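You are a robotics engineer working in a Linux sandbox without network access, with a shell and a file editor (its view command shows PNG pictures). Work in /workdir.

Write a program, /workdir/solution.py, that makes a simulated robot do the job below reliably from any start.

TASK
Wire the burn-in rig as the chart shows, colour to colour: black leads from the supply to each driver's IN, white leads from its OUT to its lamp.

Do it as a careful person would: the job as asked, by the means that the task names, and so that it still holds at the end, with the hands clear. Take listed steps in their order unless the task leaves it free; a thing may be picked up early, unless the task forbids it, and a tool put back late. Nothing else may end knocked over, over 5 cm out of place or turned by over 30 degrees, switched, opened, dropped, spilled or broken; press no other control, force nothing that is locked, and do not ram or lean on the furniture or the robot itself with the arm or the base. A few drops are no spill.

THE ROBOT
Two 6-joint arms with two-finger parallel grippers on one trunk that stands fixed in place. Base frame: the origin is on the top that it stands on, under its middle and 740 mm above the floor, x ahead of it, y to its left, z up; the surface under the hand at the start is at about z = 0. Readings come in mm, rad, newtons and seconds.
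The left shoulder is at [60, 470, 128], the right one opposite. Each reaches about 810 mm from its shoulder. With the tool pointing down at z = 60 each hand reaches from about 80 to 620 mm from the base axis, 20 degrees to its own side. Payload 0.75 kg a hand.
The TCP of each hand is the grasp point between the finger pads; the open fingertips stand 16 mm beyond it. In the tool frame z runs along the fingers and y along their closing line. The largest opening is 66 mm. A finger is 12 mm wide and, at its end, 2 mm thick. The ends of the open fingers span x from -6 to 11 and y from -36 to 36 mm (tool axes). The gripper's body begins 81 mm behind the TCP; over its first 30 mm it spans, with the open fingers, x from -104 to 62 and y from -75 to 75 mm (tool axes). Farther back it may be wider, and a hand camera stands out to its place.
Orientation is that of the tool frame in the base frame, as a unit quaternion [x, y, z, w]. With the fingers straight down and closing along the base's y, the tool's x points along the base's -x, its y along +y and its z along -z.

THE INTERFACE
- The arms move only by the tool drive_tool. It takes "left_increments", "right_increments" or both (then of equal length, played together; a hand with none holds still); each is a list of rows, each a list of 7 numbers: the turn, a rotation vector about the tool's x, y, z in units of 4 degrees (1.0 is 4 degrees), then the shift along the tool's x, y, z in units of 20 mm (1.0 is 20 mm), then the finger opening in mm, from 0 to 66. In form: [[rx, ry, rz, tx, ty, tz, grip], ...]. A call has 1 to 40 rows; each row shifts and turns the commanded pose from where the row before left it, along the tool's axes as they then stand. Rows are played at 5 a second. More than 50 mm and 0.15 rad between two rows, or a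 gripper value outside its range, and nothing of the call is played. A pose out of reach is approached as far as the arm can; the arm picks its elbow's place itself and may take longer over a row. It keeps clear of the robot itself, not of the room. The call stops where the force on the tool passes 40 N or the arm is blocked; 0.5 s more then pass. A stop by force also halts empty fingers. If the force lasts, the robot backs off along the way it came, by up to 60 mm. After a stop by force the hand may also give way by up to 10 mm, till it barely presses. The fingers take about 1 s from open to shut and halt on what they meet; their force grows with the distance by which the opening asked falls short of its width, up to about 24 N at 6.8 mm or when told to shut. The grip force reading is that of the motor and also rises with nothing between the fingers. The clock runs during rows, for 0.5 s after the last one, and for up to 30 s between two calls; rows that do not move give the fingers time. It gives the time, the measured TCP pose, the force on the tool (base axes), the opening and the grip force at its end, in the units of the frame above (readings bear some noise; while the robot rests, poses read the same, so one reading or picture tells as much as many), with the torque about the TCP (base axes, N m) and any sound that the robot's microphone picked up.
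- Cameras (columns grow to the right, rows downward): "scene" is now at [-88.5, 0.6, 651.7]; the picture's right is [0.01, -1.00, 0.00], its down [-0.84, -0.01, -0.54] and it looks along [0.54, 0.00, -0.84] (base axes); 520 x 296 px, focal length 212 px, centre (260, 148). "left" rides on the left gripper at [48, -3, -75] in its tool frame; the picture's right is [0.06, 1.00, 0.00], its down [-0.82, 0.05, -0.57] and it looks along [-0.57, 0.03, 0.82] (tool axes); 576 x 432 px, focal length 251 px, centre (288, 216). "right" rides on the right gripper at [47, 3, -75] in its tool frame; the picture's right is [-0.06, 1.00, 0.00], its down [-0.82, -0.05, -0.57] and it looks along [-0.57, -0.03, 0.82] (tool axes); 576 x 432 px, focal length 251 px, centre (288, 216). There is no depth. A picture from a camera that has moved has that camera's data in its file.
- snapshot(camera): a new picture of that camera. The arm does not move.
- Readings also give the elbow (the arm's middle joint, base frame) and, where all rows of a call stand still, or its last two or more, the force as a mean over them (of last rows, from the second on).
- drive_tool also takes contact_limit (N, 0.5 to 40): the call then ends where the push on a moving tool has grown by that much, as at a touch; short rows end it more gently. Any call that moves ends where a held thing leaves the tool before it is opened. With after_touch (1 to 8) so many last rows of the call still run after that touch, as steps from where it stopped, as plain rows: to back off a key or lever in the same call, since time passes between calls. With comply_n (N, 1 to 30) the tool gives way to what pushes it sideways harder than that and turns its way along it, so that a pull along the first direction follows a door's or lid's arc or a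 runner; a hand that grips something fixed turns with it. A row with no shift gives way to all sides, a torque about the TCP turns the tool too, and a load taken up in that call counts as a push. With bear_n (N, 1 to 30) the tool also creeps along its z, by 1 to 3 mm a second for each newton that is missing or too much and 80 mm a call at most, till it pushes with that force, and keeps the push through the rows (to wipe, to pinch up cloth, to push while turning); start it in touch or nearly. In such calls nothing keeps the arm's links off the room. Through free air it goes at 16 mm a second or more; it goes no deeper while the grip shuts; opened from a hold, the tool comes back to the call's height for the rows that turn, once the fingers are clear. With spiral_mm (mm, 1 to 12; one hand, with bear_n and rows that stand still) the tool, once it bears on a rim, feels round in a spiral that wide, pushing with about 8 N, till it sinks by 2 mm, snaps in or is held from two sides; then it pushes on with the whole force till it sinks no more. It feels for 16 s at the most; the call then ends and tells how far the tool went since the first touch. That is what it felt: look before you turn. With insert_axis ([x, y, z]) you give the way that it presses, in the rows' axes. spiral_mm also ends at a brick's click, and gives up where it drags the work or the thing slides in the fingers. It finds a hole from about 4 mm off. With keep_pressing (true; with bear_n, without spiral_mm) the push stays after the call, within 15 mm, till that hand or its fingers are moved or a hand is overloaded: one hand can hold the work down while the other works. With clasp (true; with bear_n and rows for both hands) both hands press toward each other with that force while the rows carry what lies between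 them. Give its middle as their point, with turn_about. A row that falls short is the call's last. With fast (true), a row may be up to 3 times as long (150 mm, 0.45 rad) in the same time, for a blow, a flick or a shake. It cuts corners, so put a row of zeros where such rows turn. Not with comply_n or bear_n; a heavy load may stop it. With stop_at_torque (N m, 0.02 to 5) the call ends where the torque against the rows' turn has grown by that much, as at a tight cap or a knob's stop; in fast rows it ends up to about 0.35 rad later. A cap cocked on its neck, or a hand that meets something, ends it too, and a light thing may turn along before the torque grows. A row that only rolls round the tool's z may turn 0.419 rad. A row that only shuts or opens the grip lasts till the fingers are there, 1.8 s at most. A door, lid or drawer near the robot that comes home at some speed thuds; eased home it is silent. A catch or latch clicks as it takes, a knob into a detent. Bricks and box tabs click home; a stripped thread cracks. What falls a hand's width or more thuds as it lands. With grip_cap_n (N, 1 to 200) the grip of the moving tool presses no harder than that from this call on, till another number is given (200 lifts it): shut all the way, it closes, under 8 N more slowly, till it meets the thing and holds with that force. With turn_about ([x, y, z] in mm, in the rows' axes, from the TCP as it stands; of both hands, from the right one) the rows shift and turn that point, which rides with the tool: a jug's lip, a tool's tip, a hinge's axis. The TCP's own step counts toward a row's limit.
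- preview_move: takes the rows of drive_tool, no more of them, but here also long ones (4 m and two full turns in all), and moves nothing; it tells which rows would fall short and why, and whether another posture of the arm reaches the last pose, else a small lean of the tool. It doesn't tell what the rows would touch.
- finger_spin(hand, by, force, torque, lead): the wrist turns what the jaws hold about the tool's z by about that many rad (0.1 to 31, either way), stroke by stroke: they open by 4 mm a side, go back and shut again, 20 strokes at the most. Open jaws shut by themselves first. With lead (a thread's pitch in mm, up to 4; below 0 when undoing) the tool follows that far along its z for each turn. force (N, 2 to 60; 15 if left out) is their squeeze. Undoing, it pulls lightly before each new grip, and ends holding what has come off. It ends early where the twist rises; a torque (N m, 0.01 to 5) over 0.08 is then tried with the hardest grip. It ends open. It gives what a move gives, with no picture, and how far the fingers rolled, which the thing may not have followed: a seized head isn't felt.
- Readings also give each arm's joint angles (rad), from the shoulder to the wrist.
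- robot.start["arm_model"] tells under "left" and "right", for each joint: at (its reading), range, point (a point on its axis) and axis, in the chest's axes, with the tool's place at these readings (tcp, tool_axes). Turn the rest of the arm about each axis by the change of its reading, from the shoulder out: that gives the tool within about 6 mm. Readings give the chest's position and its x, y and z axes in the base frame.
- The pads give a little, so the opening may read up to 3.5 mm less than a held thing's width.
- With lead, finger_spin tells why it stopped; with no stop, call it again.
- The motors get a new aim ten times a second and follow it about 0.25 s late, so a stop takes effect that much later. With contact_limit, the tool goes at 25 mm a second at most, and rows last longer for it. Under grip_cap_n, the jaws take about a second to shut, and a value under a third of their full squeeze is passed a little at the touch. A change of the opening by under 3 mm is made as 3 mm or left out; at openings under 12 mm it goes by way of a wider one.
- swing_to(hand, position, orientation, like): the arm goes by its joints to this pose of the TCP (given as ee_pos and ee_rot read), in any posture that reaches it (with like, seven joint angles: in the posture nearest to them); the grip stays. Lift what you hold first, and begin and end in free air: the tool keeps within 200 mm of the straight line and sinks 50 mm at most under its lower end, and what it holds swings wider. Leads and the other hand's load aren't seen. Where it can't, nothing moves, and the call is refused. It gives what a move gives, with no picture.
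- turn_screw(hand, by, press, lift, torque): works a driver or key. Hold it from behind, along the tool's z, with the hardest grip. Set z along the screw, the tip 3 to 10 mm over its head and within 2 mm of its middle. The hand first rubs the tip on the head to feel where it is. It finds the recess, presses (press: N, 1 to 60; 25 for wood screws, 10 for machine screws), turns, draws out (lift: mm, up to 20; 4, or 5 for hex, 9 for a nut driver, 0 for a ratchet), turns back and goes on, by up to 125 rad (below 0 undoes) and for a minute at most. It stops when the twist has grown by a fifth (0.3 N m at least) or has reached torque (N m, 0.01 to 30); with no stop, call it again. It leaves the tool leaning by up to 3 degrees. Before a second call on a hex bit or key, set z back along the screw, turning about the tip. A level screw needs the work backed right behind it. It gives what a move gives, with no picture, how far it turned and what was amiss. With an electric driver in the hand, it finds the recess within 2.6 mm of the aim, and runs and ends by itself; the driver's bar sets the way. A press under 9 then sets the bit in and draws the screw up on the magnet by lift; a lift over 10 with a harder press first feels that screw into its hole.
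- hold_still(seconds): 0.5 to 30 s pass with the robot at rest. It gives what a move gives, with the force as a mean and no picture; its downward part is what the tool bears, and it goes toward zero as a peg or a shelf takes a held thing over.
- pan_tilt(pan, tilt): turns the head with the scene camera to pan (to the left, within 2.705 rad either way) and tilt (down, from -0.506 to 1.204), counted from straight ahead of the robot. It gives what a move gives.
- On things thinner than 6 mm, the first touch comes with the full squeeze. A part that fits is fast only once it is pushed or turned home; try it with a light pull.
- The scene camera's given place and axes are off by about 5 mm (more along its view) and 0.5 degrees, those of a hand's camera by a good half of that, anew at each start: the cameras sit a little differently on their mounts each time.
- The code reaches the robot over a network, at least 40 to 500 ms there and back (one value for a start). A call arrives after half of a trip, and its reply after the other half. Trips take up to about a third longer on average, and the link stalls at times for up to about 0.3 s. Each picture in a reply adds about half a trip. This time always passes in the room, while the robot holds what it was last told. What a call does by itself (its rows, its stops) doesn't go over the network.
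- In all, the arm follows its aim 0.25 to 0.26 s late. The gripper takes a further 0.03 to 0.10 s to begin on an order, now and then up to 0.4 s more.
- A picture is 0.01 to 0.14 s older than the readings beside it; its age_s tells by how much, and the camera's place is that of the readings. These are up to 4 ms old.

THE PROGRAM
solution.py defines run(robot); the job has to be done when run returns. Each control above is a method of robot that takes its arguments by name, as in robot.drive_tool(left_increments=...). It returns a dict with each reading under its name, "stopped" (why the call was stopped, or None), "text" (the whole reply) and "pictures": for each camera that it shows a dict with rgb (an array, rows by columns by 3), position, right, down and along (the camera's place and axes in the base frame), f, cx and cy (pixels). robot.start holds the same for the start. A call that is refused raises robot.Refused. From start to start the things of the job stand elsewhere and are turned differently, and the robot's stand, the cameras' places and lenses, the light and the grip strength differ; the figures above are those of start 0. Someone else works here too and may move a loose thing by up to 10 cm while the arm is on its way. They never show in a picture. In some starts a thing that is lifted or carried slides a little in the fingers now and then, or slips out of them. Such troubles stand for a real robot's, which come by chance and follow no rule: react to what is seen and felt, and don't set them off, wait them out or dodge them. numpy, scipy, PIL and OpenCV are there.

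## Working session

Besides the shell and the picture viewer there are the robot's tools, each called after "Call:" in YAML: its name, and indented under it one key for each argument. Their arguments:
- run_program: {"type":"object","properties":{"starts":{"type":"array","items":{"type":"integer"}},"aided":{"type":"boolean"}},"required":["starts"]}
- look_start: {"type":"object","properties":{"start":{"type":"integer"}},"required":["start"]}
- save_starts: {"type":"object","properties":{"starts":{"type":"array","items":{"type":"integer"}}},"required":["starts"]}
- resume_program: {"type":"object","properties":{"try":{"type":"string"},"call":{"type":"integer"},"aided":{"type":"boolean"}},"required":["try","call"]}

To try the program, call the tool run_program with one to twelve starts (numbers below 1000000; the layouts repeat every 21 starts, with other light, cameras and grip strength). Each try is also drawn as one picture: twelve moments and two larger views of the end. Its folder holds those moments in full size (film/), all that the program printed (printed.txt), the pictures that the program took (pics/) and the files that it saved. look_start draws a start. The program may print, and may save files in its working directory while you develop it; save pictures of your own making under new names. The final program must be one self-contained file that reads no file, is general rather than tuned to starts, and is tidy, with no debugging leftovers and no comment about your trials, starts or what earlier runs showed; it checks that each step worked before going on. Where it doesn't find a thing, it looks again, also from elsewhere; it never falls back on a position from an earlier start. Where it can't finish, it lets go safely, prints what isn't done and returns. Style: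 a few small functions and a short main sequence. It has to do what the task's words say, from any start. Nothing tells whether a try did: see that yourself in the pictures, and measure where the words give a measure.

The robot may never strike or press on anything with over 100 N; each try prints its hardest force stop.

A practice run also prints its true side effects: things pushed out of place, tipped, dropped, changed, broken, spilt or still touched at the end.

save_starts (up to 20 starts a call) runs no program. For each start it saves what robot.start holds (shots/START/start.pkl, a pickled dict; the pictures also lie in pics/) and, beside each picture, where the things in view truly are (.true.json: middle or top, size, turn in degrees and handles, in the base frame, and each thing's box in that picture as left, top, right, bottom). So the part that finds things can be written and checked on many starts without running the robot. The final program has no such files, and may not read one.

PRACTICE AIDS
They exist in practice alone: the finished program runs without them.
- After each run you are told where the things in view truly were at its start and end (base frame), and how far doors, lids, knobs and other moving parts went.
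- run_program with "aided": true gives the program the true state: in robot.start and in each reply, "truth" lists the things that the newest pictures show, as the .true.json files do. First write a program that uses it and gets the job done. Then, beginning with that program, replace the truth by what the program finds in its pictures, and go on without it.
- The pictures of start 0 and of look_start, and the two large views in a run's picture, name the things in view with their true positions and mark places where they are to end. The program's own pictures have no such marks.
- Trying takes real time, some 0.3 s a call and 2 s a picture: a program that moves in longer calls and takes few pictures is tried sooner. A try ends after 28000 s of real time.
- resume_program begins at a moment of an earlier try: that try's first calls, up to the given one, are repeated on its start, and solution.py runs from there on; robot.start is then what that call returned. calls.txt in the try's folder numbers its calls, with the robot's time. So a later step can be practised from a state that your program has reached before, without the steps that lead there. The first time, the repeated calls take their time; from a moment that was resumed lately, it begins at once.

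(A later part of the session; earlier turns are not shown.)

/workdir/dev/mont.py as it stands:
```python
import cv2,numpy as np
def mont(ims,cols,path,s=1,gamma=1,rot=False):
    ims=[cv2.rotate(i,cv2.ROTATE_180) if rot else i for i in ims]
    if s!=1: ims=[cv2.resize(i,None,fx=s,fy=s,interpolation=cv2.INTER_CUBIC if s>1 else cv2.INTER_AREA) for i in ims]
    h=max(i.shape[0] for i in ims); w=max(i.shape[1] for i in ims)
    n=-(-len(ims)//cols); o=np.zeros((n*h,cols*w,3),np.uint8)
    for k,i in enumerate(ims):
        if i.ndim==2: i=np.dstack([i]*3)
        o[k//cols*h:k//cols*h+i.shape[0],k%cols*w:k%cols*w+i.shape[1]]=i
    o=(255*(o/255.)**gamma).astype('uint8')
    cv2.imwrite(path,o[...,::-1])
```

```bash
cd /workdir; cat parts/c_rig.py parts/d_bench.py
```

```text
# The rig

def colour_masks(rgb):
    hue, vivid, value = cv2.split(cv2.cvtColor(cv2.GaussianBlur(rgb, (0, 0), 0.7) / np.float32(255), cv2.COLOR_RGB2HSV))
    return {name: np.uint8((vivid > 0.42) & (value > 0.14) & (abs(wrap(hue - own)) < 20)) for name, own in HUES.items()}


def find_holes(rgb):
    """The panel's colour and the pixel of each dark, convex spot inside a coloured area."""
    found, value = [], rgb.max(2).astype(float)
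    for colour, mask in colour_masks(rgb).items():
        outlines, tree = cv2.findContours(mask, cv2.RETR_CCOMP, cv2.CHAIN_APPROX_NONE)
        for outline, links in zip(outlines, tree[0] if outlines else []):
            area = cv2.contourArea(outline)
            if links[3] < 0 or not 12 < area < 1200 or area < 0.9 * cv2.contourArea(cv2.convexHull(outline)):
                continue
            spot = cv2.drawContours(np.zeros_like(mask), [outline], -1, 1, -1)
            around = np.median(value[cv2.dilate(spot, np.ones((5, 5))) > spot])
            if value[spot > 0].min() < 0.6 * around:
                moments = cv2.moments(np.clip(0.8 * around - value, 0, None) * spot)
                found.append((colour, np.array([moments["m10"], moments["m01"]]) / moments["m00"]))
    return found


def find_rig(robot):
    """The rig's place (x, y, yaw) before the robot and the colour of each socket, from the head's camera."""
    panels = np.array([[0, y + dy, z] for y in SOCKET_Y for dy in (-11, 11) for z in (20, 46)])
    bare = np.array([[-9, y, 0] for y in SOCKET_Y] + [[0, s * y, 30] for y in (288, 361, 435) for s in (-1, 1)])
    spots = grid(range(330, 540, 4), range(-200, 200, 4), [0])
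    for pan, tilt in ((0, 1.0), (0, 0.8), (0.2, 0.9), (-0.2, 0.9)):
        robot.pan_tilt(pan=pan, tilt=tilt)
        view = View(robot.snapshot(camera="scene")["pictures"]["scene"])
        masks, best = np.float32(np.dstack(list(colour_masks(view.rgb).values()))), (0, None, [])
        for yaw in np.arange(-12, 13, 1.5):
            seen = sample(masks, view.pixels(spots[:, None] + np.vstack([panels, bare]) @ axes_of(yaw).T))
            shares = seen[:, :len(panels)].reshape(len(spots), 16, 4, 4).mean(2)
            scores = shares.max(2).sum(1) - 0.7 * seen[:, len(panels):].sum((1, 2))
            if scores.max() > best[0]:
                best = scores.max(), [*spots[scores.argmax(), :2], yaw], shares[scores.argmax()].argmax(1)
        if best[0] > 10 and len(set(zip(best[2], TAKES, map(role, SOCKET_Y)))) == 16:
            return best[1], [list(HUES)[number] for number in best[2]]
    raise Trouble("the rig is not to be seen")


def role(y):
    return "supply" if abs(y) < 90 else "driver" if abs(y) < 280 else "lamp"


class Rig:
    """The rig, the arms placed in its frame, and the sockets that hold a plug."""

    def __init__(self, robot, arms):
        self.arms, self.filled = arms, set()
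        place, self.colours = find_rig(robot)
        self.set_place(place)
        views = [(arm, view, find_holes(view.rgb)) for arm in arms for view in self.views_of_holes(arm)]
        for slack, within in ((0.2, 0.04), (0.04, 0.015), (0, 0.012)):
            misfits = self.calibrate([(arm, view, *self.match(arm.locate(view), holes, slack, within))
                                      for arm, view, holes in views], "soft_l1" if slack else "cauchy")
        if len(misfits) < 80 or np.median(np.abs(misfits)) > 0.6:
            raise Trouble("the sockets are not seen well enough")

    def set_place(self, place):
        self.place, base = place, np.linalg.inv(frame([*place[:2], 0], axes_of(place[2])))
        for arm in self.arms:
            arm.aim, arm.base = base @ np.linalg.inv(arm.base) @ arm.aim, base
        self.mast = base[:2, 3]
        self.robot_parts = [(self.mast, 40)] + [(arm.foot, 90) for arm in self.arms]

    @staticmethod
    def views_of_holes(arm):
        for back, aside, height, yaw, pitch in ((150, 360, 130, 0, 10), (100, 300, 90, 35, 0), (100, 300, 90, -40, 0),
                                                (70, 230, 100, 0, -15), (220, 200, 70, 10, 30), (90, 130, 80, 40, 0),
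                                                (90, 130, 80, -40, 0), (60, 60, 80, 0, 0), (200, 60, 130, 0, 10)):
            stance = np.array([-back, arm.sign * aside, height, yaw, pitch, 0])
            if arm.reaches(stance):
                arm.move(stance, rest=3)
                yield arm.look()
        arm.park()

    def match(self, view, holes, slack, within):
        """Sockets and their pixels, under the small turn of the camera that explains the most holes."""
        if not holes:
            return [], []
        pixels = np.array([pixel for _, pixel in holes])
        seen, wanted = view.rays(pixels), unit(SOCKETS - view.pose[:3, 3])
        alike = np.array([[colour == own for own in self.colours] for colour, _ in holes])
        turns = [np.cross(seen[i], wanted[j]) for i, j in np.argwhere(alike & (seen @ wanted.T > np.cos(slack)))]
        options = []
        for turn in [np.zeros(3)] + turns:
            apart = np.where(alike, norm((seen @ spin(turn).T)[:, None] - wanted), 9)
            sockets = np.flatnonzero(apart.min(0) < within)
            options.append((len(sockets) - 3 * norm(turn), sockets, pixels[apart.argmin(0)[sockets]]))
        return max(options, key=lambda option: option[0])[1:]

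    def calibrate(self, sightings, loss):
        """Fits the rig's place, the joints' offsets and the cameras' mounts; gives what is left over, in pixels."""
        spread = np.tile([0.03] * 6 + [3] * 3 + [0.006] * 3, 2)

        def misfits(values):
            self.set_place(values[:3])
            for arm, own in zip(self.arms, values[3:].reshape(2, 2, 6)):
                arm.offsets, arm.mount_error = own
            off = [(arm.locate(view).pixels(SOCKETS[sockets]) - pixels).ravel()
                   for arm, view, sockets, pixels in sightings if len(sockets) > 1]
            return np.concatenate([0.5 * values[3:] / spread] + off)

        guess = np.concatenate([self.place] + [np.r_[arm.offsets, arm.mount_error] for arm in self.arms])
        return misfits(least_squares(misfits, guess, loss=loss, x_scale=np.r_[10, 10, 1, spread], max_nfev=25).x)[24:]

    def partner(self, socket):
        """The socket that the same lead has to go to."""
        return next(other for other in range(16) if other != socket
                    and (self.colours[other], TAKES[other]) == (self.colours[socket], TAKES[socket]))

    def empty(self, kind):
        return [socket for socket in range(16) if TAKES[socket] is kind and socket not in self.filled]

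    def name(self, socket):
        return f"the {self.colours[socket]} {role(SOCKET_Y[socket])}'s socket for the {TAKES[socket].name} lead"

    def blocks(self, stance, opening):
        """Whether a hand there would touch the rig, a seated plug or the robot itself."""
        up, across, out, side = grid(range(0, 97, 6), (0, 0.5, 1), (0, 1), (-1, 1)).T
        fingers = np.column_stack([-1 - 0.44 * up + across * (10 + 0.79 * up),
                                   side * (opening / 2 + out * np.minimum(1 + 0.56 * up, 31)), 16 - up])
        body = np.vstack([grid((-104, -60, 68), (-20, 20), [-90]), grid((-30, 0, 30), (-75, 75), [-81])])
        points = carry(pose_of(stance), np.vstack([fingers, body]))
        x, y, z = points.T
        at_plug = (np.abs(y[:, None] - SOCKETS[list(self.filled), 1]) < 10).any(1)
        at_robot = np.any([norm(points[:, :2] - place) < radius for place, radius in self.robot_parts], 0)
        return any((x > -2) & (z < 58) | at_plug & (x > -45) & (z < 45) | at_robot)

    def allows(self, arm, route, opening):
        stances = [*route] + [stance for leg in zip(route, route[1:]) for stance in arm.path(*leg, 100)[:-1]]
        return all(not self.blocks(stance, opening) and arm.reaches(stance) for stance in stances)


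# The leads

End = namedtuple("End", "kind plug course far socket")


class Bench:
    """The bench before the rig from above, a pixel to the mm: how much lighter than the bare top each spot is."""
    CORNER, SIZE = np.array([-680, -470]), (1360, 469)

    def __init__(self, views, robot_parts):
        self.open = np.ones(self.SIZE[::-1], np.float32)
        for place, radius in robot_parts:
            cv2.circle(self.open, self.pixels(place).astype(int).tolist(), radius + 26, 0, -1)
        total = np.zeros((*self.open.shape, 4), np.float32)
        for view in views:
            self.add(view, total)
        self.seen = np.float32(total[..., 3] > 1e-6)
        ratios = cv2.GaussianBlur(total[..., :3] / np.maximum(total[..., 3:], 1e-6), (0, 0), 0.7)
        lighter, warmer = ratios.mean(2), cv2.GaussianBlur(ratios @ np.float32([1, -0.5, -0.5]), (0, 0), 1)
        self.shows = {BLACK: np.clip((warmer - lighter - 0.22) / 0.22, 0, 1),
                      WHITE: np.clip((lighter + warmer / 2 - 0.18) / 0.2, 0, 1)}
        taken = (np.maximum(*self.shows.values()) > 0.4) & (warmer > 0.03)
        self.taken = cv2.morphologyEx(np.float32(taken), cv2.MORPH_OPEN, np.ones((3, 3)))

    def add(self, view, total):
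        corners = grid((-20, 20), (-20, 20), [4]) + [*(view.pose[:2, 3] + 48 * view.pose[:2, 2]), 0]
        mapping = cv2.getPerspectiveTransform(np.float32(view.pixels(corners)), np.float32(self.pixels(corners)))
        trust = cv2.erode(cv2.warpPerspective(view.weights(), mapping, self.SIZE), np.ones((3, 3))) * self.open
        left, top, width, height = cv2.boundingRect(np.uint8(trust > 0))
        if width * height == 0:
            return
        window = np.s_[top:top + height, left:left + width]
        rgb, trust = np.float32(cv2.warpPerspective(view.rgb, mapping, self.SIZE)[window]), trust[window][..., None]
        small, known = rgb[::2, ::5], np.float32(trust[::2, ::5] > 0).repeat(3, 2)
        guessed = cv2.blur(small * known, (15, 25)) / np.maximum(cv2.blur(known, (15, 25)), 1e-6)
        bare = cv2.resize(cv2.medianBlur(np.where(known, small, guessed).astype(np.uint8), 21), (width, height))
        total[window] += np.dstack([np.log((rgb + 4) / (np.float32(bare) + 4)) * trust, trust])

    @classmethod
    def pixels(cls, points):
        return np.asarray(points, float)[..., 1::-1] - cls.CORNER

    def at(self, image, points):
        return sample(image, self.pixels(points))

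    def crowding(self, spots, grip, margin):
        """How much lies where the fingers come down and close, at each spot (x, y, yaw)."""
        aside = np.linspace(grip.width / 2 + margin, grip.opening / 2 + 4, 4)
        return self.at(self.taken, lay(spots, grid(range(-13, grip.nose, 2), np.r_[aside, -aside]))).mean(-1)

    def room(self, end):
        """An image of the distance to the nearest thing other than this end of a lead."""
        free = np.uint8((self.taken == 0) & (self.seen > 0))
        cv2.polylines(free, [np.int32(self.pixels(end.course))], False, 1, 9)
        cv2.polylines(free, [np.int32(self.pixels(lay(end.plug, [[-18, 0], [14, 0]])))], False, 1, 24)
        return cv2.distanceTransform(free, cv2.DIST_L2, 3)

    def plug_likeness(self, kind, places):
        parts = ((1.0, grid(range(-11, 12, 3), (-5.5, -2, 2, 5.5))),
                 (0.4, grid(range(-40, -14, 4), [0])),
                 (-0.5, grid(range(-12, 13, 4), (-11, 11))),
                 (-0.4, grid((-27, -24, -21), (-6.5, 6.5))),
                 (-0.3, grid((27, 30), (-5, -2, 2, 5))),
                 (0.2 * kind.shade, grid((17, 20), (-3.5, 3.5))))
        return sum(worth * self.at(self.shows[kind], lay(places, points)).mean(-1) for worth, points in parts) \
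            - 0.4 - 0.2 * (kind is WHITE)

    def plugs(self, kind):
        """Places (x, y, heading of the tip) of whatever looks like a plug, with a score of 1 at the best."""
        thick = cv2.GaussianBlur(self.shows[kind], (0, 0), 5)
        peaks = np.argwhere((thick > 0.6) & (thick >= cv2.dilate(thick, np.ones((13, 13)))))
        found = []
        for peak in peaks + self.CORNER[::-1]:
            places = [*peak, 0] + grid(range(-8, 9, 2), range(-8, 9, 2), range(0, 360, 10))
            scores = self.plug_likeness(kind, places)
            ahead = np.abs(wrap(places[:, 2] - places[scores.argmax(), 2])) < 90
            for half in (ahead, ~ahead):
                near = places[half][scores[half].argmax()] + grid(*[np.arange(-2, 2.1, 0.5)] * 2, range(-8, 9, 2))
                fine = self.plug_likeness(kind, near)
                found.append((fine.max(), near[fine >= fine.max() - 0.02].mean(0)))
        kept = []
        for score, place in sorted(found, key=lambda item: -item[0]):
            known = any(norm((place - other)[:2]) < 11 and abs(wrap(place[2] - other[2])) < 60 for _, other in kept)
            if score > 0.3 and not known and lay(place, [[-RELIEF, 0], [RELIEF, 0]])[:, 0].max() < 2:
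                kept.append((score, place))
        return kept

    def trace(self, kind, plug):
        """The likeliest courses of the cable from a plug's back, in steps of 10 mm, and each one's cost so far."""
        shows = cv2.GaussianBlur(self.shows[kind], (0, 0), 1.2)
        paths = np.array([[[*lay(plug, [[-RELIEF, 0]])[0], plug[2] + 180, 0]]])
        for _ in range(kind.cable // 10):
            bends = np.tile([-20, -13, -8, -4, 0, 4, 8, 13, 20], len(paths))
            paths = paths.repeat(9, 0)
            last = paths[:, -1]
            step = 10 * towards(last[:, 2] + bends)
            miss = 1 - (self.at(shows, last[:, :2] + step) + self.at(shows, last[:, :2] + step / 2)) / 2
            after = last + np.column_stack([step, bends, miss + (bends / 20) ** 2])
            order = after[:, 3].argsort()
            cells = np.round(after[order, :3] / [2.5, 2.5, 6]) @ [1, 1e3, 1e6]
            order = order[np.sort(np.unique(cells, return_index=True)[1])[:400]]
            paths = np.concatenate([paths[order], after[order, None]], 1)
        return paths

    def leads(self, kind, waiting=()):
        """Ends of the leads of a kind; waiting lists the sockets whose lead has one end still loose."""
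        plugs, joins = self.plugs(kind), []
        for score, plug in plugs:
            paths = self.trace(kind, plug)
            for other_score, other in plugs:
                off = paths[:, -1, :2] - lay(other, [[-RELIEF, 0]])
                costs = paths[:, -1, 3] + (off @ towards(other[2]) / 9) ** 2 + (off @ towards(other[2] + 90) / 4) ** 2 \
                    + (wrap(paths[:, -1, 2] - other[2]) / 15) ** 2 + 4 * (2 - score - other_score)
                joins.append((costs.min(), End(kind, plug, paths[costs.argmin(), :, :3], other[:2], None)))
            for socket in waiting:
                back = SOCKETS[socket, :2] - [35, 0]
                chord = back - paths[:, -11, :2]
                costs = paths[:, -11, 3] + ((norm(chord) - 88) / 14) ** 2 + 5 * (2 - score) \
                    + (wrap(bearing(chord) - 0.6 * wrap(paths[:, -11, 2])) / 18) ** 2
                joins.append((costs.min(), End(kind, plug, paths[costs.argmin(), :-10, :3], back, socket)))
        return pick_joins(joins)


def pick_joins(joins):
    """The cheapest joins that share no plug and no socket, each seen from all of its loose ends."""
    ends = []
    for cost, end in sorted(joins, key=lambda join: join[0]):
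        rivals = [e for e in ends if norm(e.plug[:2] - end.plug[:2]) < 11 or norm(e.far - end.far) < 11
                  or (norm(e.far - end.plug[:2]) < 11) != (norm(e.plug[:2] - end.far) < 11)]
        if cost < 22 and not rivals:
            ends.append(end)
    return ends
```

```bash
cd /workdir; cat parts/e_fit.py parts/f_plan.py parts/g_act.py
```

```text
def plug_edges(kind, lens):
    """Stretches of a plug's outline as seen from a lens above it: their points and the way out of each."""
    length, width, height = OUTLINE
    along = np.linspace(-1, 1, 6)
    edges = []
    for side in (-1, 1):
        edges += [(grid(x + 2 * along, [side * width], [height - 1]), (0, side, 0)) for x in (-7, 0, 8.5)]
        edges += [(grid([-length], side * (4.6 + 0.5 * along), [height]), (-1, 0, 0))]
        if kind is BLACK:
            edges += [(grid([length], side * (4.4 + 0.8 * along), [height]), (1, 0, 0))] * 2
        else:
            edges += [(grid([length - 0.4], side * (5.6 + 0.3 * along), [height]), (1, 0, 0)),
                      (grid([kind.tip - 0.2], side * (2 + 1.5 * along), [2.8]), (1, 0, 0)),
                      (grid(19.5 + 1.2 * along, [side * 4.7], [2.8]), (0, side, 0))]
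    points, outs = (np.array(part, float) for part in zip(*edges))
    points[((lens - points[:, 0]) * outs).sum(1) > 0, :, 2] *= -1
    return points, outs


def fit_plug(view, kind, pose, spans):
    """Moves a plug's pose within spans (x, y, z, yaw) till its outline lies on the picture's edges."""
    points, outs = plug_edges(kind, carry(np.linalg.inv(pose), view.pose[:3, 3]))
    image = cv2.GaussianBlur(np.float32(view.rgb), (0, 0), 0.7) / np.median(view.rgb)
    best = np.zeros(4)
    for fine in (0.6, 0.15):
        steps = fine * np.array([1, 1, 1.5, 4])
        tries = best + grid(*[np.arange(-(span // step), span // step + 1) * step for span, step in zip(spans, steps)])
        sides = []
        for way in (-1, 1):
            flat = (points + way * (0.25 + fine) * outs[:, None]).reshape(-1, 3)
            placed = np.dstack([lay(tries[:, [0, 1, 3]], flat), tries[:, 2:3] + flat[:, 2]])
            sides.append(sample(image, view.pixels(carry(pose, placed))).reshape(len(tries), *points.shape))
        rises = (sides[0] - sides[1]).mean(2) * kind.shade
        scores = np.log1p((rises.mean(2).clip(0) + rises.std(2)) / 0.1).mean(1)
        scores -= 0.02 * np.log1p(tries[:, 2] ** 2) + 0.04 * np.clip(tries[:, 2] - 2, 0, None) + 0.01 * abs(tries[:, 0])
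        best, spans = tries[scores.argmax()], np.minimum(spans, 1.6 * steps)
    return pose @ frame(best[:3], axes_of(best[3])), scores.max()


# What to do next

Grip = namedtuple("Grip", "width opening height nose")
BY_PLUG, BY_CABLE = Grip(14, 24, 1.0, 20), Grip(4, 14, -0.7, 6)
Job = namedtuple("Job", "arm kind grip spot route socket")
CARRY_HEIGHT = 70


def grasp_at(spot, grip, lean):
    """The stance that has the fingertips astride a spot (x, y, yaw), the lower one at the grip's height."""
    tips = np.r_[spot[:2], grip.height + (grip.width / 2 + 1) * abs(np.sin(np.radians(lean)))]
    return np.r_[tips + axes_of(spot[2], 0, lean) @ [-2, 0, 16], spot[2], 0, lean]


def lifted(stance, height=CARRY_HEIGHT):
    return np.r_[stance[:2], height, stance[3:]]


def unwound(plugs, first, second):
    """The yaw from which a lead's free plug turns to the second socket without putting a loop into the cable."""
    if first is None:
        return wrap(plugs[..., 2])
    chord = wrap(bearing(plugs[..., :2] - SOCKETS[first, :2] + [35, 0]), 180)
    return wrap(plugs[..., 2], chord) - 360 * (SOCKET_Y[second] < SOCKET_Y[first])


def awkwardness(rig, plugs, first, second):
    """How badly plugs (x, y, heading) would lie for the arm that is to take them to the second socket."""
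    arm = rig.arms[SOCKET_Y[second] < 0]
    reach, from_mast = norm(plugs[..., :2] - arm.foot), plugs[..., :2] - rig.mast
    wrist = arm.swivel(plugs) + arm.sign * unwound(plugs, first, second)
    excess = [(plugs[..., 0] + 55) / 20, (reach - 545) / 20, (190 - reach) / 20, (140 - norm(from_mast)) / 20,
              (abs(from_mast[..., 1]) - 500) / 8, (40 - from_mast[..., 0]) / 15, (abs(wrist) - 150) / 20]
    return np.sqrt(np.clip(excess, 0, None)).sum(0)


def first_cost(rig, end, socket):
    """What it costs to begin a lead with this plug and socket, by where the other plug would trail to."""
    back, length = SOCKETS[socket, :2] - [35, 0], end.kind.cable + RELIEF
    chord = end.far - back
    far = back + unit(chord) * np.clip(norm(chord), 0.8 * length, 0.97 * length)
    trailed = np.r_[far, 180 + 1.45 * wrap(bearing(chord) - 180)]
    return awkwardness(rig, trailed, socket, rig.partner(socket)) + norm(far - end.far) / 150 \
        + norm(back - end.plug[:2]) / 400 - (end.plug[0] + end.far[0]) / 300


def openings(rig, bench, kind):
    """Each loose end of a kind with the best socket for it, and the cost; begun leads come first."""
    empty = rig.empty(kind)
    ends = bench.leads(kind, [rig.partner(socket) for socket in empty if rig.partner(socket) in rig.filled])[:len(empty)]
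    middles = np.array([end.plug[1] + end.far[1] for end in ends if end.socket is None])
    for end in ends:
        if end.socket is not None:
            yield -20, end, rig.partner(end.socket)
            continue
        fresh, costs = [socket for socket in empty if rig.partner(socket) in empty], []
        for side in (-1, 1):
            own = [socket for socket in fresh if SOCKET_Y[socket] * side > 0]
            if sum((middles - end.plug[1] - end.far[1]) * side > 1) < len(own):
                costs += [(first_cost(rig, end, socket), socket) for socket in own]
        if costs:
            yield min(costs)[0] + 10 * (kind is WHITE), end, min(costs)[1]


def carries(rig, bench, end, socket, jitter):
    """A way to take this plug straight to the socket, if there is one."""
    spot, y = np.r_[end.plug[:2], unwound(end.plug, end.socket, socket)], SOCKET_Y[socket]
    if bench.crowding(spot, BY_PLUG, 6) > 0.12:
        return
    arms = sorted(rig.arms, key=lambda arm: -arm.sign * y)
    for lean, arm, roll in product((0, 7, -7, 14, -14), arms, (0, 15, 25) if end.kind is BLACK else [0]):
        grasp, front = grasp_at(spot, BY_PLUG, lean), np.array([-75, y, CARRY_HEIGHT, 0, 0, -arm.sign * roll])
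        slackened = lifted(grasp) + (front - lifted(grasp)) * [0.3, 0.3, 0, 0, 0, 1]
        route = [grasp, lifted(grasp), slackened, front]
        if arm.reaches(np.r_[-5, y, 47, front[3:]]) and rig.allows(arm, route, BY_PLUG.opening):
            yield Job(arm, end.kind, BY_PLUG, spot, route, socket)
            return


def shifts(rig, bench, end, socket, jitter):
    """Ways to pinch this end of a lead and lay it down where its plug can be picked up well."""
    room, holds = bench.room(end), []
    for steps, spot in [(0, end.plug), *list(enumerate(end.course))[1:14]]:
        grip = BY_CABLE if steps else BY_PLUG
        cost = 20 * bench.crowding(spot, grip, 4) + abs(steps - 2) / 5
        for lean, arm, turn in product((0, 12, -12, 22, -22, 32, -32), rig.arms, (0, 180)):
            yaw = arm.sign * (wrap(arm.swivel(spot) + arm.sign * (spot[2] + turn)) - arm.swivel(spot))
            strain = abs(lean) / (8 if steps else 30) + abs(arm.swivel(spot) + arm.sign * yaw) / 300
            holds.append((cost + strain + norm(spot[:2] - arm.foot) / 600 + jitter(), arm, grip, np.r_[spot[:2], yaw], lean))
    offered = []
    for _, arm, grip, spot, lean in sorted(holds, key=lambda hold: hold[0]):
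        grasp = grasp_at(spot, grip, lean)
        if len(offered) < 3 and all(norm(spot[:2] - other) > 15 for other in offered) \
                and rig.allows(arm, [grasp, lifted(grasp)], grip.opening):
            for move in best_moves(rig, room, end, socket, spot, jitter):
                goal = lifted(grasp_at(spot + move, grip, 0), grip.height + 19)
                route = [grasp, lifted(grasp), lifted(goal), goal]
                if rig.allows(arm, route[1:], grip.opening):
                    offered.append(spot[:2])
                    yield Job(arm, end.kind, grip, spot, route, None)
                    break


def best_moves(rig, room, end, socket, spot, jitter):
    """Shifts and turns (x, y, yaw) of a pinched spot that would leave the plug lying well, the best first."""
    moves = grid(range(-160, 161, 20), range(-160, 161, 20), range(-90, 91, 15))
    moves = moves[norm(moves[:, :2]) > 35]
    plugs = np.column_stack([lay(moves + [*spot[:2], 0], [end.plug[:2] - spot[:2]])[:, 0], end.plug[2] + moves[:, 2]])
    chord, length = plugs[:, :2] - end.far, end.kind.cable + RELIEF * (1 + (end.socket is None))
    free = sample(room, Bench.pixels(lay(plugs, [[-8, 0], [12, 0]]))).min(1)
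    overrun = np.clip(norm(chord) / length - (1 if end.socket is None else 0.92), 0, None)
    costs = 2 * awkwardness(rig, plugs, end.socket, socket) + np.clip(32 - free, 0, None) / 6 \
        + np.clip(plugs[:, 0] + 75, 0, None) / 20 + norm(moves[:, :2]) / 120 + abs(moves[:, 2]) / 150 \
        + abs(wrap(plugs[:, 2] - bearing(chord))) / 60 + overrun * (2 if end.socket is None else 200) \
        + np.clip(0.9 - norm(chord) / length, 0, None) * 4
    return moves[np.argsort(costs + jitter(len(costs)))[:40]]


def jobs(rig, bench, setbacks):
    """Things to do, the best first. Setbacks bring variety, and make it likelier that a plug is taken as it lies."""
    def jitter(count=None):
        return np.random.default_rng().uniform(0, 0.3 * setbacks, count)

    options = [(cost + extra + jitter(), planner, end, socket)
               for kind in (BLACK, WHITE) if rig.empty(kind) for cost, end, socket in openings(rig, bench, kind)
               for planner, extra in ((carries, 0), (shifts, 1.5 + setbacks))]
    for _, planner, end, socket in sorted(options, key=lambda option: option[0]):
        yield from planner(rig, bench, end, socket, jitter)


# Doing it

def sweep(rig):
    views = []
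    for arm in rig.arms:
        for aside in range(30, 541, 85):
            arm.move(arm.station(225, aside, 180, -90, -10 if aside > 100 else -3), step=44, rest=3)
            views.append(arm.look())
        arm.park()
    return Bench(views, rig.robot_parts)


def look_closely(rig, job):
    """The job's spot as it is now, or None where other things lie in the fingers' way."""
    job.arm.move(job.arm.above(job.spot), rest=3)
    view = job.arm.look()
    near = Bench([view], rig.robot_parts)
    if job.grip is BY_PLUG:
        plugs = [plug for _, plug in near.plugs(job.kind) if norm((plug - job.spot)[:2]) < 12
                 and (abs(wrap(plug[2] - job.spot[2])) < 30 or job.socket is None)]
        if not plugs:
            raise Trouble("a plug is no longer where it was")
        pose = fit_plug(view, job.kind, frame([*plugs[0][:2], 6], axes_of(plugs[0][2])), (5, 4, 0, 9))[0]
        spot = np.r_[pose[:2, 3], job.spot[2] + wrap(2 * (bearing(pose[:2, 0]) - job.spot[2])) / 2]
    else:
        spots = np.column_stack([lay(job.spot, grid([0], np.arange(-5, 5.1, 0.5))), [job.spot[2]] * 21])
        shows = near.at(near.shows[job.kind], lay(spots, grid(range(-10, 11, 2), (-1, 1)))).mean(1)
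        if shows.max() < 0.4:
            raise Trouble("a cable is no longer where it was")
        spot = spots[shows > shows.max() - 0.05].mean(0)
    return spot if near.crowding(spot, job.grip, 3.5) < 0.03 else None


def take_hold(arm, grasp, grip):
    arm.grip = grip.opening
    arm.move(lifted(grasp, 90))
    arm.settle(lifted(grasp, grasp[2] + 17), tolerance=1.3, step=15)
    arm.move(grasp, step=3)
    arm.fingers(0, rest=6)


def check_hold(arm, grip, slack=0.0):
    if not grip.width - 3.5 < arm.gap < grip.width + slack:
        raise Trouble(f"the {arm.side} hand holds {arm.gap:.1f} mm and not {grip.width}")


def let_go(arm, grip):
    arm.fingers(grip.opening)
    arm.move(lifted(arm.stance, 100) - [4, 0, 0, 0, 0, 0], step=20)


def holes_at(rig, view, socket):
    """Where on the rig's face this view shows the socket's hole, if it does."""
    lens = view.pose[:3, 3]
    rays = [view.rays(pixel) for colour, pixel in find_holes(view.rgb) if colour == rig.colours[socket]]
    return [place for place in (lens - ray * lens[0] / ray[0] for ray in rays) if norm(place - SOCKETS[socket]) < 3]


class Insertion:
    """A held plug before a socket."""

    def __init__(self, arm, socket, roll, held):
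        self.arm, self.socket, self.roll, self.held = arm, socket, roll, held
        self.kind, self.hole = TAKES[socket], SOCKETS[socket]

    @property
    def depth(self):
        return carry(self.arm.pose, self.held - [self.kind.tip, 0, 0])[0]

    def at(self, depth, aside=0.0, up=0.0):
        """The stance that has the plug's tip so deep in the hole."""
        tip = axes_of(0, 0, self.roll) @ DOWN @ (self.held - [self.kind.tip, 0, 0])
        return np.r_[self.hole + [depth, aside, up] - tip, 0, 0, self.roll]

    def line_up(self, rig):
        """Finds the hole, and the plug between the fingers: it is what two views before the rig have in common."""
        self.arm.move(self.at(-36), step=15, rest=2)
        farther = self.arm.look()
        self.arm.settle(self.at(-10), step=6)
        check_hold(self.arm, BY_PLUG)
        view = self.arm.look()
        self.hole = next(iter(holes_at(rig, view, self.socket)), self.hole)
        view.rgb = (np.maximum if self.kind is BLACK else np.minimum)(view.rgb, farther.rgb)
        plug = fit_plug(view, self.kind, view.tool @ frame(self.held, DOWN), (7, 3, 7, 0))[0]
        self.held = carry(np.linalg.inv(view.tool), plug[:3, 3])

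    def feel(self):
        """Touches the face and rubs in growing circles till the tip drops into the hole."""
        self.arm.settle(self.at(-3), tolerance=0.8, step=2)
        self.arm.move(self.at(1), step=2, push=(2, 0, 0))
        for radius in (1, 2, 3):
            if self.depth < 3:
                circle = [self.at(1.5, *radius * towards(angle)) for angle in range(0, 361, 30)]
                self.arm.follow(circle + [self.at(1.5)], push=(4, 0, 0))

    def press(self):
        """Pushes harder and harder till the plug snaps home, then eases off. Tells whether it did."""
        for force in (4, 8, 10, 12, 14, 16, 18):
            self.arm.move(self.at(self.depth + 2), push=(force, 0, 0), rest=2)
            home = "snap" in str(self.arm.reply.get("heard"))
            if home or force >= 12 and self.depth < 2.5:
                break
        self.arm.move(self.arm.stance)
        return home


def seat(rig, insertion):
    for _ in range(2):
        insertion.line_up(rig)
        insertion.feel()
        if insertion.press():
            return rig.filled.add(insertion.socket)
        insertion.arm.move(insertion.at(-8), step=4)
    raise Trouble(f"the plug does not go into {rig.name(insertion.socket)}")


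def do(rig, job, spot):
    arm, grasp = job.arm, grasp_at(spot, job.grip, job.route[0][5])
    slack = 0 if job.socket is not None else 3
    take_hold(arm, grasp, job.grip)
    check_hold(arm, job.grip, slack)
    held = carry(np.linalg.inv(arm.pose), [*spot[:2], 6 + abs(grasp[5]) / 10]) * [1, 0, 1]
    try:
        arm.move(lifted(grasp), *job.route[2:], step=20)
        check_hold(arm, job.grip, slack)
        if job.socket is not None:
            seat(rig, Insertion(arm, job.socket, job.route[-1][5], held))
    except Trouble:
        if arm.gap > 1.5:
            back = np.r_[min(arm.stance[0], -45), arm.stance[1:]]
            arm.move(back, lifted(back), lifted(grasp), grasp + [0, 0, 3, 0, 0, 0], step=20)
        raise
    let_go(arm, job.grip)


def advance(rig, setbacks):
    """Seats one more plug, or else moves a lead so that it can be done."""
    for job in jobs(rig, sweep(rig), setbacks):
        spot = look_closely(rig, job)
        if spot is not None:
            return do(rig, job, spot)
        job.arm.park()
    raise Trouble("no lead can be taken hold of")


def stand_clear(arms):
    for arm in arms:
        if norm(arm.stance - arm.station(250, 420, 300)) > 30:
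            if arm.stance[2] < 85:
                let_go(arm, BY_PLUG)
            arm.park()
            arm.anchor()


def run(robot):
    arms = [Arm(robot, side) for side in ("left", "right")]
    stand_clear(arms)
    rig = Rig(robot, arms)
    setbacks = 0
    while len(rig.filled) < 16 and setbacks < 6:
        before = len(rig.filled)
        try:
            advance(rig, setbacks)
        except Trouble as trouble:
            print(trouble)
        stand_clear(arms)
        setbacks = 0 if len(rig.filled) > before else setbacks + 1
    print("Done" if len(rig.filled) == 16 else "Not done", len(rig.filled))
```

```bash
cd /workdir; cat dev/wrap.py dev/mk.py dev/build.py dev/d.sh dev/benches.py dev/lg.py dev/offline.py
```

```text
"""Runs the parts with logging."""
import sys,pickle,time,traceback,types
sys.path.insert(0,'/workdir/dev')
import numpy as np,cv2
def make(src):
    G={'__name__':'sol'}; exec(src,G)
    np.set_printoptions(precision=1,suppress=True,linewidth=220)
    OUT=open('detail.txt','w'); FINE=open('fine.txt','w'); LOG=dict(views=[],cycles=[]); S=types.SimpleNamespace(rig=None,ends=[],n=0,calls=0)
    def say(*a): print(*a,file=OUT,flush=True); print(*a,file=FINE,flush=True)
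    def caller():
        f=sys._getframe(2)
        while f.f_code.co_name in('drive','follow','move','settle','fingers','w','look','<genexpr>','<listcomp>'): f=f.f_back
        return f.f_code.co_name
    def wrap(obj,name,after=None,before=None):
        get=(lambda:obj[name]) if isinstance(obj,dict) else (lambda:getattr(obj,name))
        try: f=get()
        except (KeyError,AttributeError): return
        def w(*a,**k):
            if before: before(*a,**k)
            try: r=f(*a,**k)
            except G['Trouble'] as t:
                if not getattr(t,'told',0): t.told=1; say('  TROUBLE in',name,':',t)
                raise
            if after: after(r,*a,**k)
            return r
        obj.__setitem__(name,w) if isinstance(obj,dict) else setattr(obj,name,w)
    Arm=G['Arm']
    def looked(v,arm):
        v.tag=caller(); v.n=len(LOG['views']); v.cycle=S.n; v.side=arm.side; v.truth=S.truth; LOG['views'].append(v.__dict__)
    wrap(Arm,'look',looked)
    def took(r,arm,reply):
        if hasattr(arm,'mount'):
            t=caller()
            print('    ',reply['time'],t,arm.side[0],arm.stance,arm.gap,reply[arm.side+'_wrist_force'],reply.get('heard',''),reply['stopped'] or '',file=FINE,flush=True)
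            if reply.get('heard') and 'snap' not in str(reply.get('heard')): say('  heard',reply['heard'],t)
    wrap(Arm,'take',took); wrap(Arm,'drive'); wrap(Arm,'move')
    def draw(b,ends,job):
        lay=G['lay']; im=np.dstack([110+140*b.shows[G['WHITE']]-110*b.shows[G['BLACK']]]*3)*(0.6+0.4*b.seen[...,None]); im=im.astype('uint8').copy()
        P=[[-13,-7],[13,-7],[22,0],[13,7],[-13,7]]
        for e in ends:
            cv2.polylines(im,[b.pixels(e.course).astype('int32')],False,(0,0,255) if e.socket is None else (0,255,255))
            cv2.polylines(im,[b.pixels(lay(e.plug,P)).astype('int32')],True,(0,255,0))
        for s in S.rig.filled: cv2.circle(im,b.pixels(G['SOCKETS'][s]-[5,0,0]).astype(int).tolist(),5,(0,200,0),-1)
        if job:
            cv2.polylines(im,[b.pixels(np.array(job.route)[:,:2]).astype('int32')],False,(255,255,0) if job.socket is not None else (255,0,255),2); cv2.circle(im,b.pixels(job.spot).astype(int).tolist(),10,(255,255,0),1)
        im=im[::-1,::-1].copy(); cv2.putText(im,str(S.n),(10,40),0,1.3,(0,255,255),3); cv2.imwrite('bench%02d.png'%S.n,im)
    def begin(rig,*a): S.rig=rig; S.n+=1; S.ends=[]; LOG['cycles'].append(dict(n=S.n,filled=set(rig.filled))); say('== cycle',S.n,'filled',len(rig.filled),'t',rig.arms[0].reply['time'],'call',S.calls,'real %d'%(time.time()-S.t0))
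    def swept(b,rig): S.bench=b; draw(b,[],None)
    wrap(G,'sweep',swept,begin)
    def leads(r,b,kind,*a): S.ends+=r; say('  leads',kind.name,len(r),[G['SOCKET_Y'][e.socket] for e in r if e.socket is not None]); draw(b,S.ends,None)
    wrap(G['Bench'],'leads',leads)
    def job(rig,j): say('  job',j.arm.side[0],j.kind.name,'plug' if j.grip is G['BY_PLUG'] else 'cable',j.spot,'lean',j.route[0][5],'->',G['SOCKET_Y'][j.socket] if j.socket is not None else 'shift',j.route[-1][[0,1,3,5]]); draw(S.bench,S.ends,j)
    wrap(G,'look_closely',lambda r,rig,j:say('   close',None if r is None else r-j.spot),job)
    wrap(G,'take_hold',lambda r,arm,g,*a,**k:say('   held',arm.gap,'off',arm.stance-g))
    wrap(G,'check_hold'); wrap(G,'seat'); wrap(G,'advance'); wrap(G,'do')
    
    wrap(G,'inspect',lambda r,rig,s,*a:say('   inspect',G['SOCKET_Y'][s],r))
    I=G['Insertion']
    wrap(I,'line_up',lambda r,i,v:say('   in hand',S.held,'->',i.held,'gap',i.arm.gap,'hole',i.hole-G['SOCKETS'][i.socket]),lambda i,r:setattr(S,'held',i.held))
    wrap(I,'feel',lambda r,i:say('   felt %.1f'%i.depth))
    wrap(I,'press',lambda r,i:say('   press',r,'%.1f'%i.depth,i.arm.reply[i.arm.side+'_wrist_force']))
    wrap(I,'learn_from_miss',lambda r,i,v:say('   learnt',i.held))
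    def run(robot):
        S.t0=time.time(); S.truth=None
        class R:
            start=robot.start; Refused=robot.Refused
            def __getattr__(s,n):
                def f(**k):
                    S.calls+=1; r=getattr(robot,n)(**k)
                    if n=='snapshot': S.truth=r.get('truth')
                    return r
                return f
        try: G['run'](R())
        finally:
            if S.rig: LOG.update(place=S.rig.place,colours=S.rig.colours,start=robot.start,par=[(a.offsets,a.mount_error) for a in S.rig.arms])
            pickle.dump(LOG,open('log.pkl','wb')); say('end real %d'%(time.time()-S.t0))
    return run
import sys; sys.path.insert(0,'/workdir/dev')
import build
src=build.source(); compile(src,'s','exec')
open('/workdir/solution.py','w').write("import sys; sys.path.insert(0,'/workdir/dev')\nimport wrap\nSRC=%r\nrun=wrap.make(SRC)\n"%src)
print(src.count('\n'),'lines')
import glob
def source(): return ''.join(open(f).read() for f in sorted(glob.glob('/workdir/parts/*.py')))
if __name__=='__main__': open('/workdir/solution.py','w').write(source())
cut -c1-150 runs/$1/detail.txt | sed 's/TROUBLE in/!!/; s/ lean 0.0//; s/black/B/; s/white/W/; s/ real [0-9]*//; s/ call [0-9]*//; s/leads //; s/== cycle/#/; s/ \[\]//; s/gap 12.8 //' | sed "s, off \[[^]]*\],,; s, hole \[[^]]*\],,; s,\(press [A-Za-z]* [-0-9.]*\) .*,\1," | tr -s ' ' | awk '/^#| job/{printf "\n%s",$0; next}{printf " |%s",$0}'; echo
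import sys,glob; sys.path.insert(0,'/workdir/dev')
from mont import *
r=sys.argv[1]; fs=[f'runs/{r}/bench%02d.png'%int(k) for k in sys.argv[2:]] or sorted(glob.glob(f'runs/{r}/bench*.png'))
ims=[cv2.imread(f)[:,60:-60,::-1] for f in fs]
n=len(ims); mont(ims,1 if n<=2 else 2 if n<=8 else 3,'dev/m0.png',1 if n<=2 else 0.62 if n<=8 else 0.45)
import sys; sys.path.insert(0,'/workdir/dev')
from offline import *
def load(r):
    L=pickle.load(open(f'/workdir/runs/{r}/log.pkl','rb')); V=[]
    for d in L['views']:
        v=View.__new__(View); v.__dict__.update(d); V.append(v)
    rig=fake(L['start'],L['place'],L['colours'])
    for a,p in zip(rig.arms,L['par']): a.offsets,a.mount_error=p
    return L,V,rig
def overlay(v,kind,P,S=4,R=(34,64),c=None):
    c=v.pixels(P[:3,3] if c is None else c).astype(int); o=c-R
    im=cv2.resize(cv2.getRectSubPix(v.rgb,(2*R[0],2*R[1]),(c[0]-.5,c[1]-.5)),None,fx=S,fy=S,interpolation=cv2.INTER_CUBIC)
    im=(255*(im/255.)**.6).astype('uint8')
    pts=plug_edges(kind,carry(np.linalg.inv(P),v.pose[:3,3]))[0]
    for p in (v.pixels(carry(P,pts.reshape(-1,3)))-o+.5)*S-.5: cv2.circle(im,tuple(np.round(p).astype(int).tolist()),1,(255,0,0),-1)
    for p in (v.pixels(carry(P,[[kind.tip,0,0]]))-o+.5)*S-.5: cv2.circle(im,tuple(np.round(p).astype(int).tolist()),2,(0,0,255),-1)
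    return im[::-1,::-1]
def true_plug(v,rig,near):
    W=rig.arms[0].base
    return min([t for t in v.truth if 'plug' in t['name']],key=lambda t:norm(carry(W,t['centre'])-near))
import sys,pickle,time,types; sys.path.insert(0,'/workdir/dev')
import build,core
from mont import *
exec(build.source())
np.set_printoptions(precision=1,suppress=True,linewidth=200)
def draw(b,ends=(),job=None):
    im=np.dstack([110+140*b.shows[WHITE]-110*b.shows[BLACK]]*3)*(0.6+0.4*b.seen[...,None]); im=im.astype('uint8').copy()
    P=[[-13,-7],[13,-7],[22,0],[13,7],[-13,7]]
    for e in ends:
        cv2.polylines(im,[b.pixels(e.course).astype('int32')],False,(255,0,0) if e.socket is None else (255,255,0))
        cv2.polylines(im,[b.pixels(lay(e.plug,P)).astype('int32')],True,(0,255,0))
    if job: cv2.polylines(im,[b.pixels(np.array(job.route)[:,:2]).astype('int32')],False,(0,255,255) if job.socket is not None else (255,0,255),2); cv2.circle(im,b.pixels(job.spot).astype(int).tolist(),10,(0,255,255),1)
    return im[::-1,::-1]
def fake(start,place,colours):
    R=types.SimpleNamespace(start=start,swing_to=lambda **k:start)
    rig=Rig.__new__(Rig); rig.arms=[Arm(R,s) for s in('left','right')]; rig.filled=set(); rig.colours=colours; rig.set_place(place); return rig
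def conv(L,tag):
    W=np.linalg.inv(L['rig'].pose); out=[]
    for v in L['views']:
        if v.tag.startswith(tag):
            n=View.__new__(View); n.__dict__.update(v.__dict__); n.pose=W@v.pose; n.tool=W@v.tool; out.append(n)
    return out,W
def js(j): return (j.arm.side[0],j.kind.name,'plug' if j.grip is BY_PLUG else 'cable',j.spot,'lean',j.route[0][5],'->',SOCKET_Y[j.socket] if j.socket is not None else 'shift',j.route[-1])
if __name__=='__main__':
  ims=[]
  for r in sys.argv[1:]:
    L=pickle.load(open(f'runs/{r}/log.pkl','rb')); V,W=conv(L,'sweep'); p=L['rig'].place
    rig=fake(L['start'],[p[0],p[1],np.degrees(p[2])],L['rig'].colours); b=Bench(V,rig.robot_parts); print(r)
    t=time.time()
    for k,j in enumerate(jobs(rig,b,0)):
        print('  ',*js(j),'%.1f'%(time.time()-t))
        if k==0: ims.append(draw(b,(),j))
        if k==4: break
  mont(ims,2,'dev/m0.png',0.6)
```

```bash
cd /workdir; sh dev/d.sh 018_start0 | cut -c1-220 | head -150
```

```text
# 1 filled 0 t 42.7 | B 8 | W 8
 job l B plug [-37.3 38.8 68.6] lean -14.0 -> -21 [-75 -21 0 0] | close [-1.1 0.6 3.4] | held 13.1 | in hand [-2.1 -0. 12.2] -> [-2.5 -0.3 12.6] gap 13.1 | felt 3.0 | press True 10.6
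# 2 filled 1 t 185.2 | B 6 | W 8
 job l B plug [-138.1 10.5 -100.4] -> 63 [-75 63 0 0] | close [-0.3 0.2 -1.8] | held 13.1 | in hand [-1.5 -0. 10.9] -> [-0.9 -0.3 11.6] gap 13.1 | felt 1.5 | press True 11.0
# 3 filled 2 t 287.1 | B 5 [63] | W 8
 job l B plug [-75.7 314.9 66.4] -> 117 [-75 117 0 0] | close [-0.6 -0.4 2.8] | held 13.1 | in hand [-0.2 -0. 10.9] -> [-1.1 -0.2 11.2] gap 13.1 | felt 2.3 | press True 10.4
# 4 filled 3 t 395.4 | B 4 | W 8
 job l B plug [-53.8 420.1 86.6] -> 207 [-75 207 0 0] | close [-0.5 -1.1 3.7] | held 13.1 | in hand [-2.5 -0. 11.4] -> [-2.6 -0.3 11.4] gap 13.1 | felt 3.4 | press True 10.6
# 5 filled 4 t 503.0 | B 3 [207] | W 8
 job l B cable [-76.3 70.1 -27.3] -> shift [-135.3 11.9 -117.3 0. ] | close None
 job l B cable [-93.7 79.9 -31.3] -> shift [-113.1 21.8 -106.3 0. ] | close [1. 1.7 0. ] | held 2.2
# 6 filled 4 t 584.2 | B 2 | W 8
 job l B cable [-28.2 -76.1 -90.8] lean 12.0 -> shift [-109.2 -94.4 -60.8 0. ] | close [ 3.2 -0. 0. ] | held 2.6
# 7 filled 4 t 657.7 | B 3 [-21] | W 8
 job r B plug [-130.2 -264.1 -90.8] -> -207 [ -75 -207 0 0] | close [-0.7 -0.5 -2.9] | held 13.1 | in hand [-0.1 -0. 10. ] -> [ 1.2 -0.4 9.8] gap 13.1 | felt 2.6 | press True 9.9
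# 8 filled 5 t 679.4 | B 2 | W 8
 job r B plug [-121.5 -41.9 113.8] -> -63 [-75 -63 0 0] | close [-0.4 -0.1 -5. ] | held 13.1 | in hand [-1. -0. 8.4] -> [-2.5 -0.1 9.5] gap 13.1 | felt 3.3 | press False 5.6 | in hand [-2.5 -0.1 9.5] -> [-3. -0.3 10.8] g
# 9 filled 5 t 787.7 | B 2 | W 8
 job r B plug [-125.2 -38.3 104.3] -> -63 [-75 -63 0 0] | close [-0.7 -0.8 -7.2] | held 13.1 | in hand [-1.7 0. 12. ] -> [-5. -0.3 15.6] gap 13.1 | felt 5.5 | press False 8.5 | in hand [-5. -0.3 15.6] -> [-5. -0.6 16.7] 
# 10 filled 5 t 934.4 | B 4 | W 8
 job r B plug [-127.7 -37.8 96.4] -> -63 [-75 -63 0 0] | close [-1.8 -0.1 -8.4] | held 13.1 | in hand [-1.7 -0. 11.3] -> [-6.8 -0. 17.8] gap 13.1 | felt 5.3 | press False 8.9 | in hand [-6.8 -0. 17.8] -> [-5.9 0.3 18.3] 
# 11 filled 5 t 1081.2 | B 4 | W 8
 job r B plug [-130.9 -35.3 87.9] -> -63 [-75 -63 0 0] | close [-1.5 -1.1 -8.2] | held 13.1 | in hand [-2.3 -0. 8.3] -> [-8.8 0. 15.5] gap 13.1 | felt 6.0 | !! drive : the right arm stopped: stopped in row 3 (right hand)
# 12 filled 5 t 1221.8 | B 4 | W 8
 job r B plug [-131.6 -35.4 84.8] -> -63 [-75 -63 0 0] | close [-2. -1.2 -7.5] | held 13.1 | in hand [-2.4 0. 12.4] -> [-6.7 -0.1 16.7] gap 13.1 | felt 5.7 | press False 8.5 | in hand [-6.7 -0.1 16.7] -> [-3.1 -0.6 16.5]
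# 13 filled 5 t 1325.8 | B 4 | W 8
 job r B plug [-144.1 -37.9 64.5] -> -63 [-75 -63 0 0] | close None
 job r B cable [-154.7 -86.9 105.5] -> shift [-112.9 -67.9 150.5 0. ] | close None
 job r B cable [-141.4 -101.7 138.5] -> shift [ -99.4 -102.1 168.5 0. ] | close [-0.5 -0.6 0. ] | held 1.9 |end
```

View /workdir/start0/pics/000_scene.png

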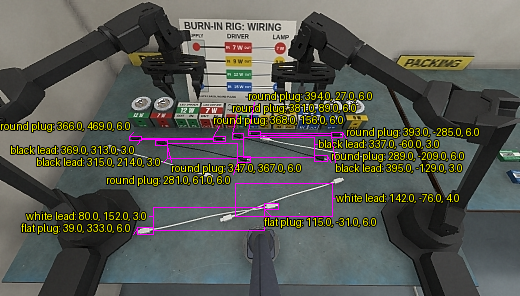

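```bash
cd /workdir; python3 dev/benches.py 018_start0 1 2 3 4 5 6 7 8
```

```text
(no output)
```

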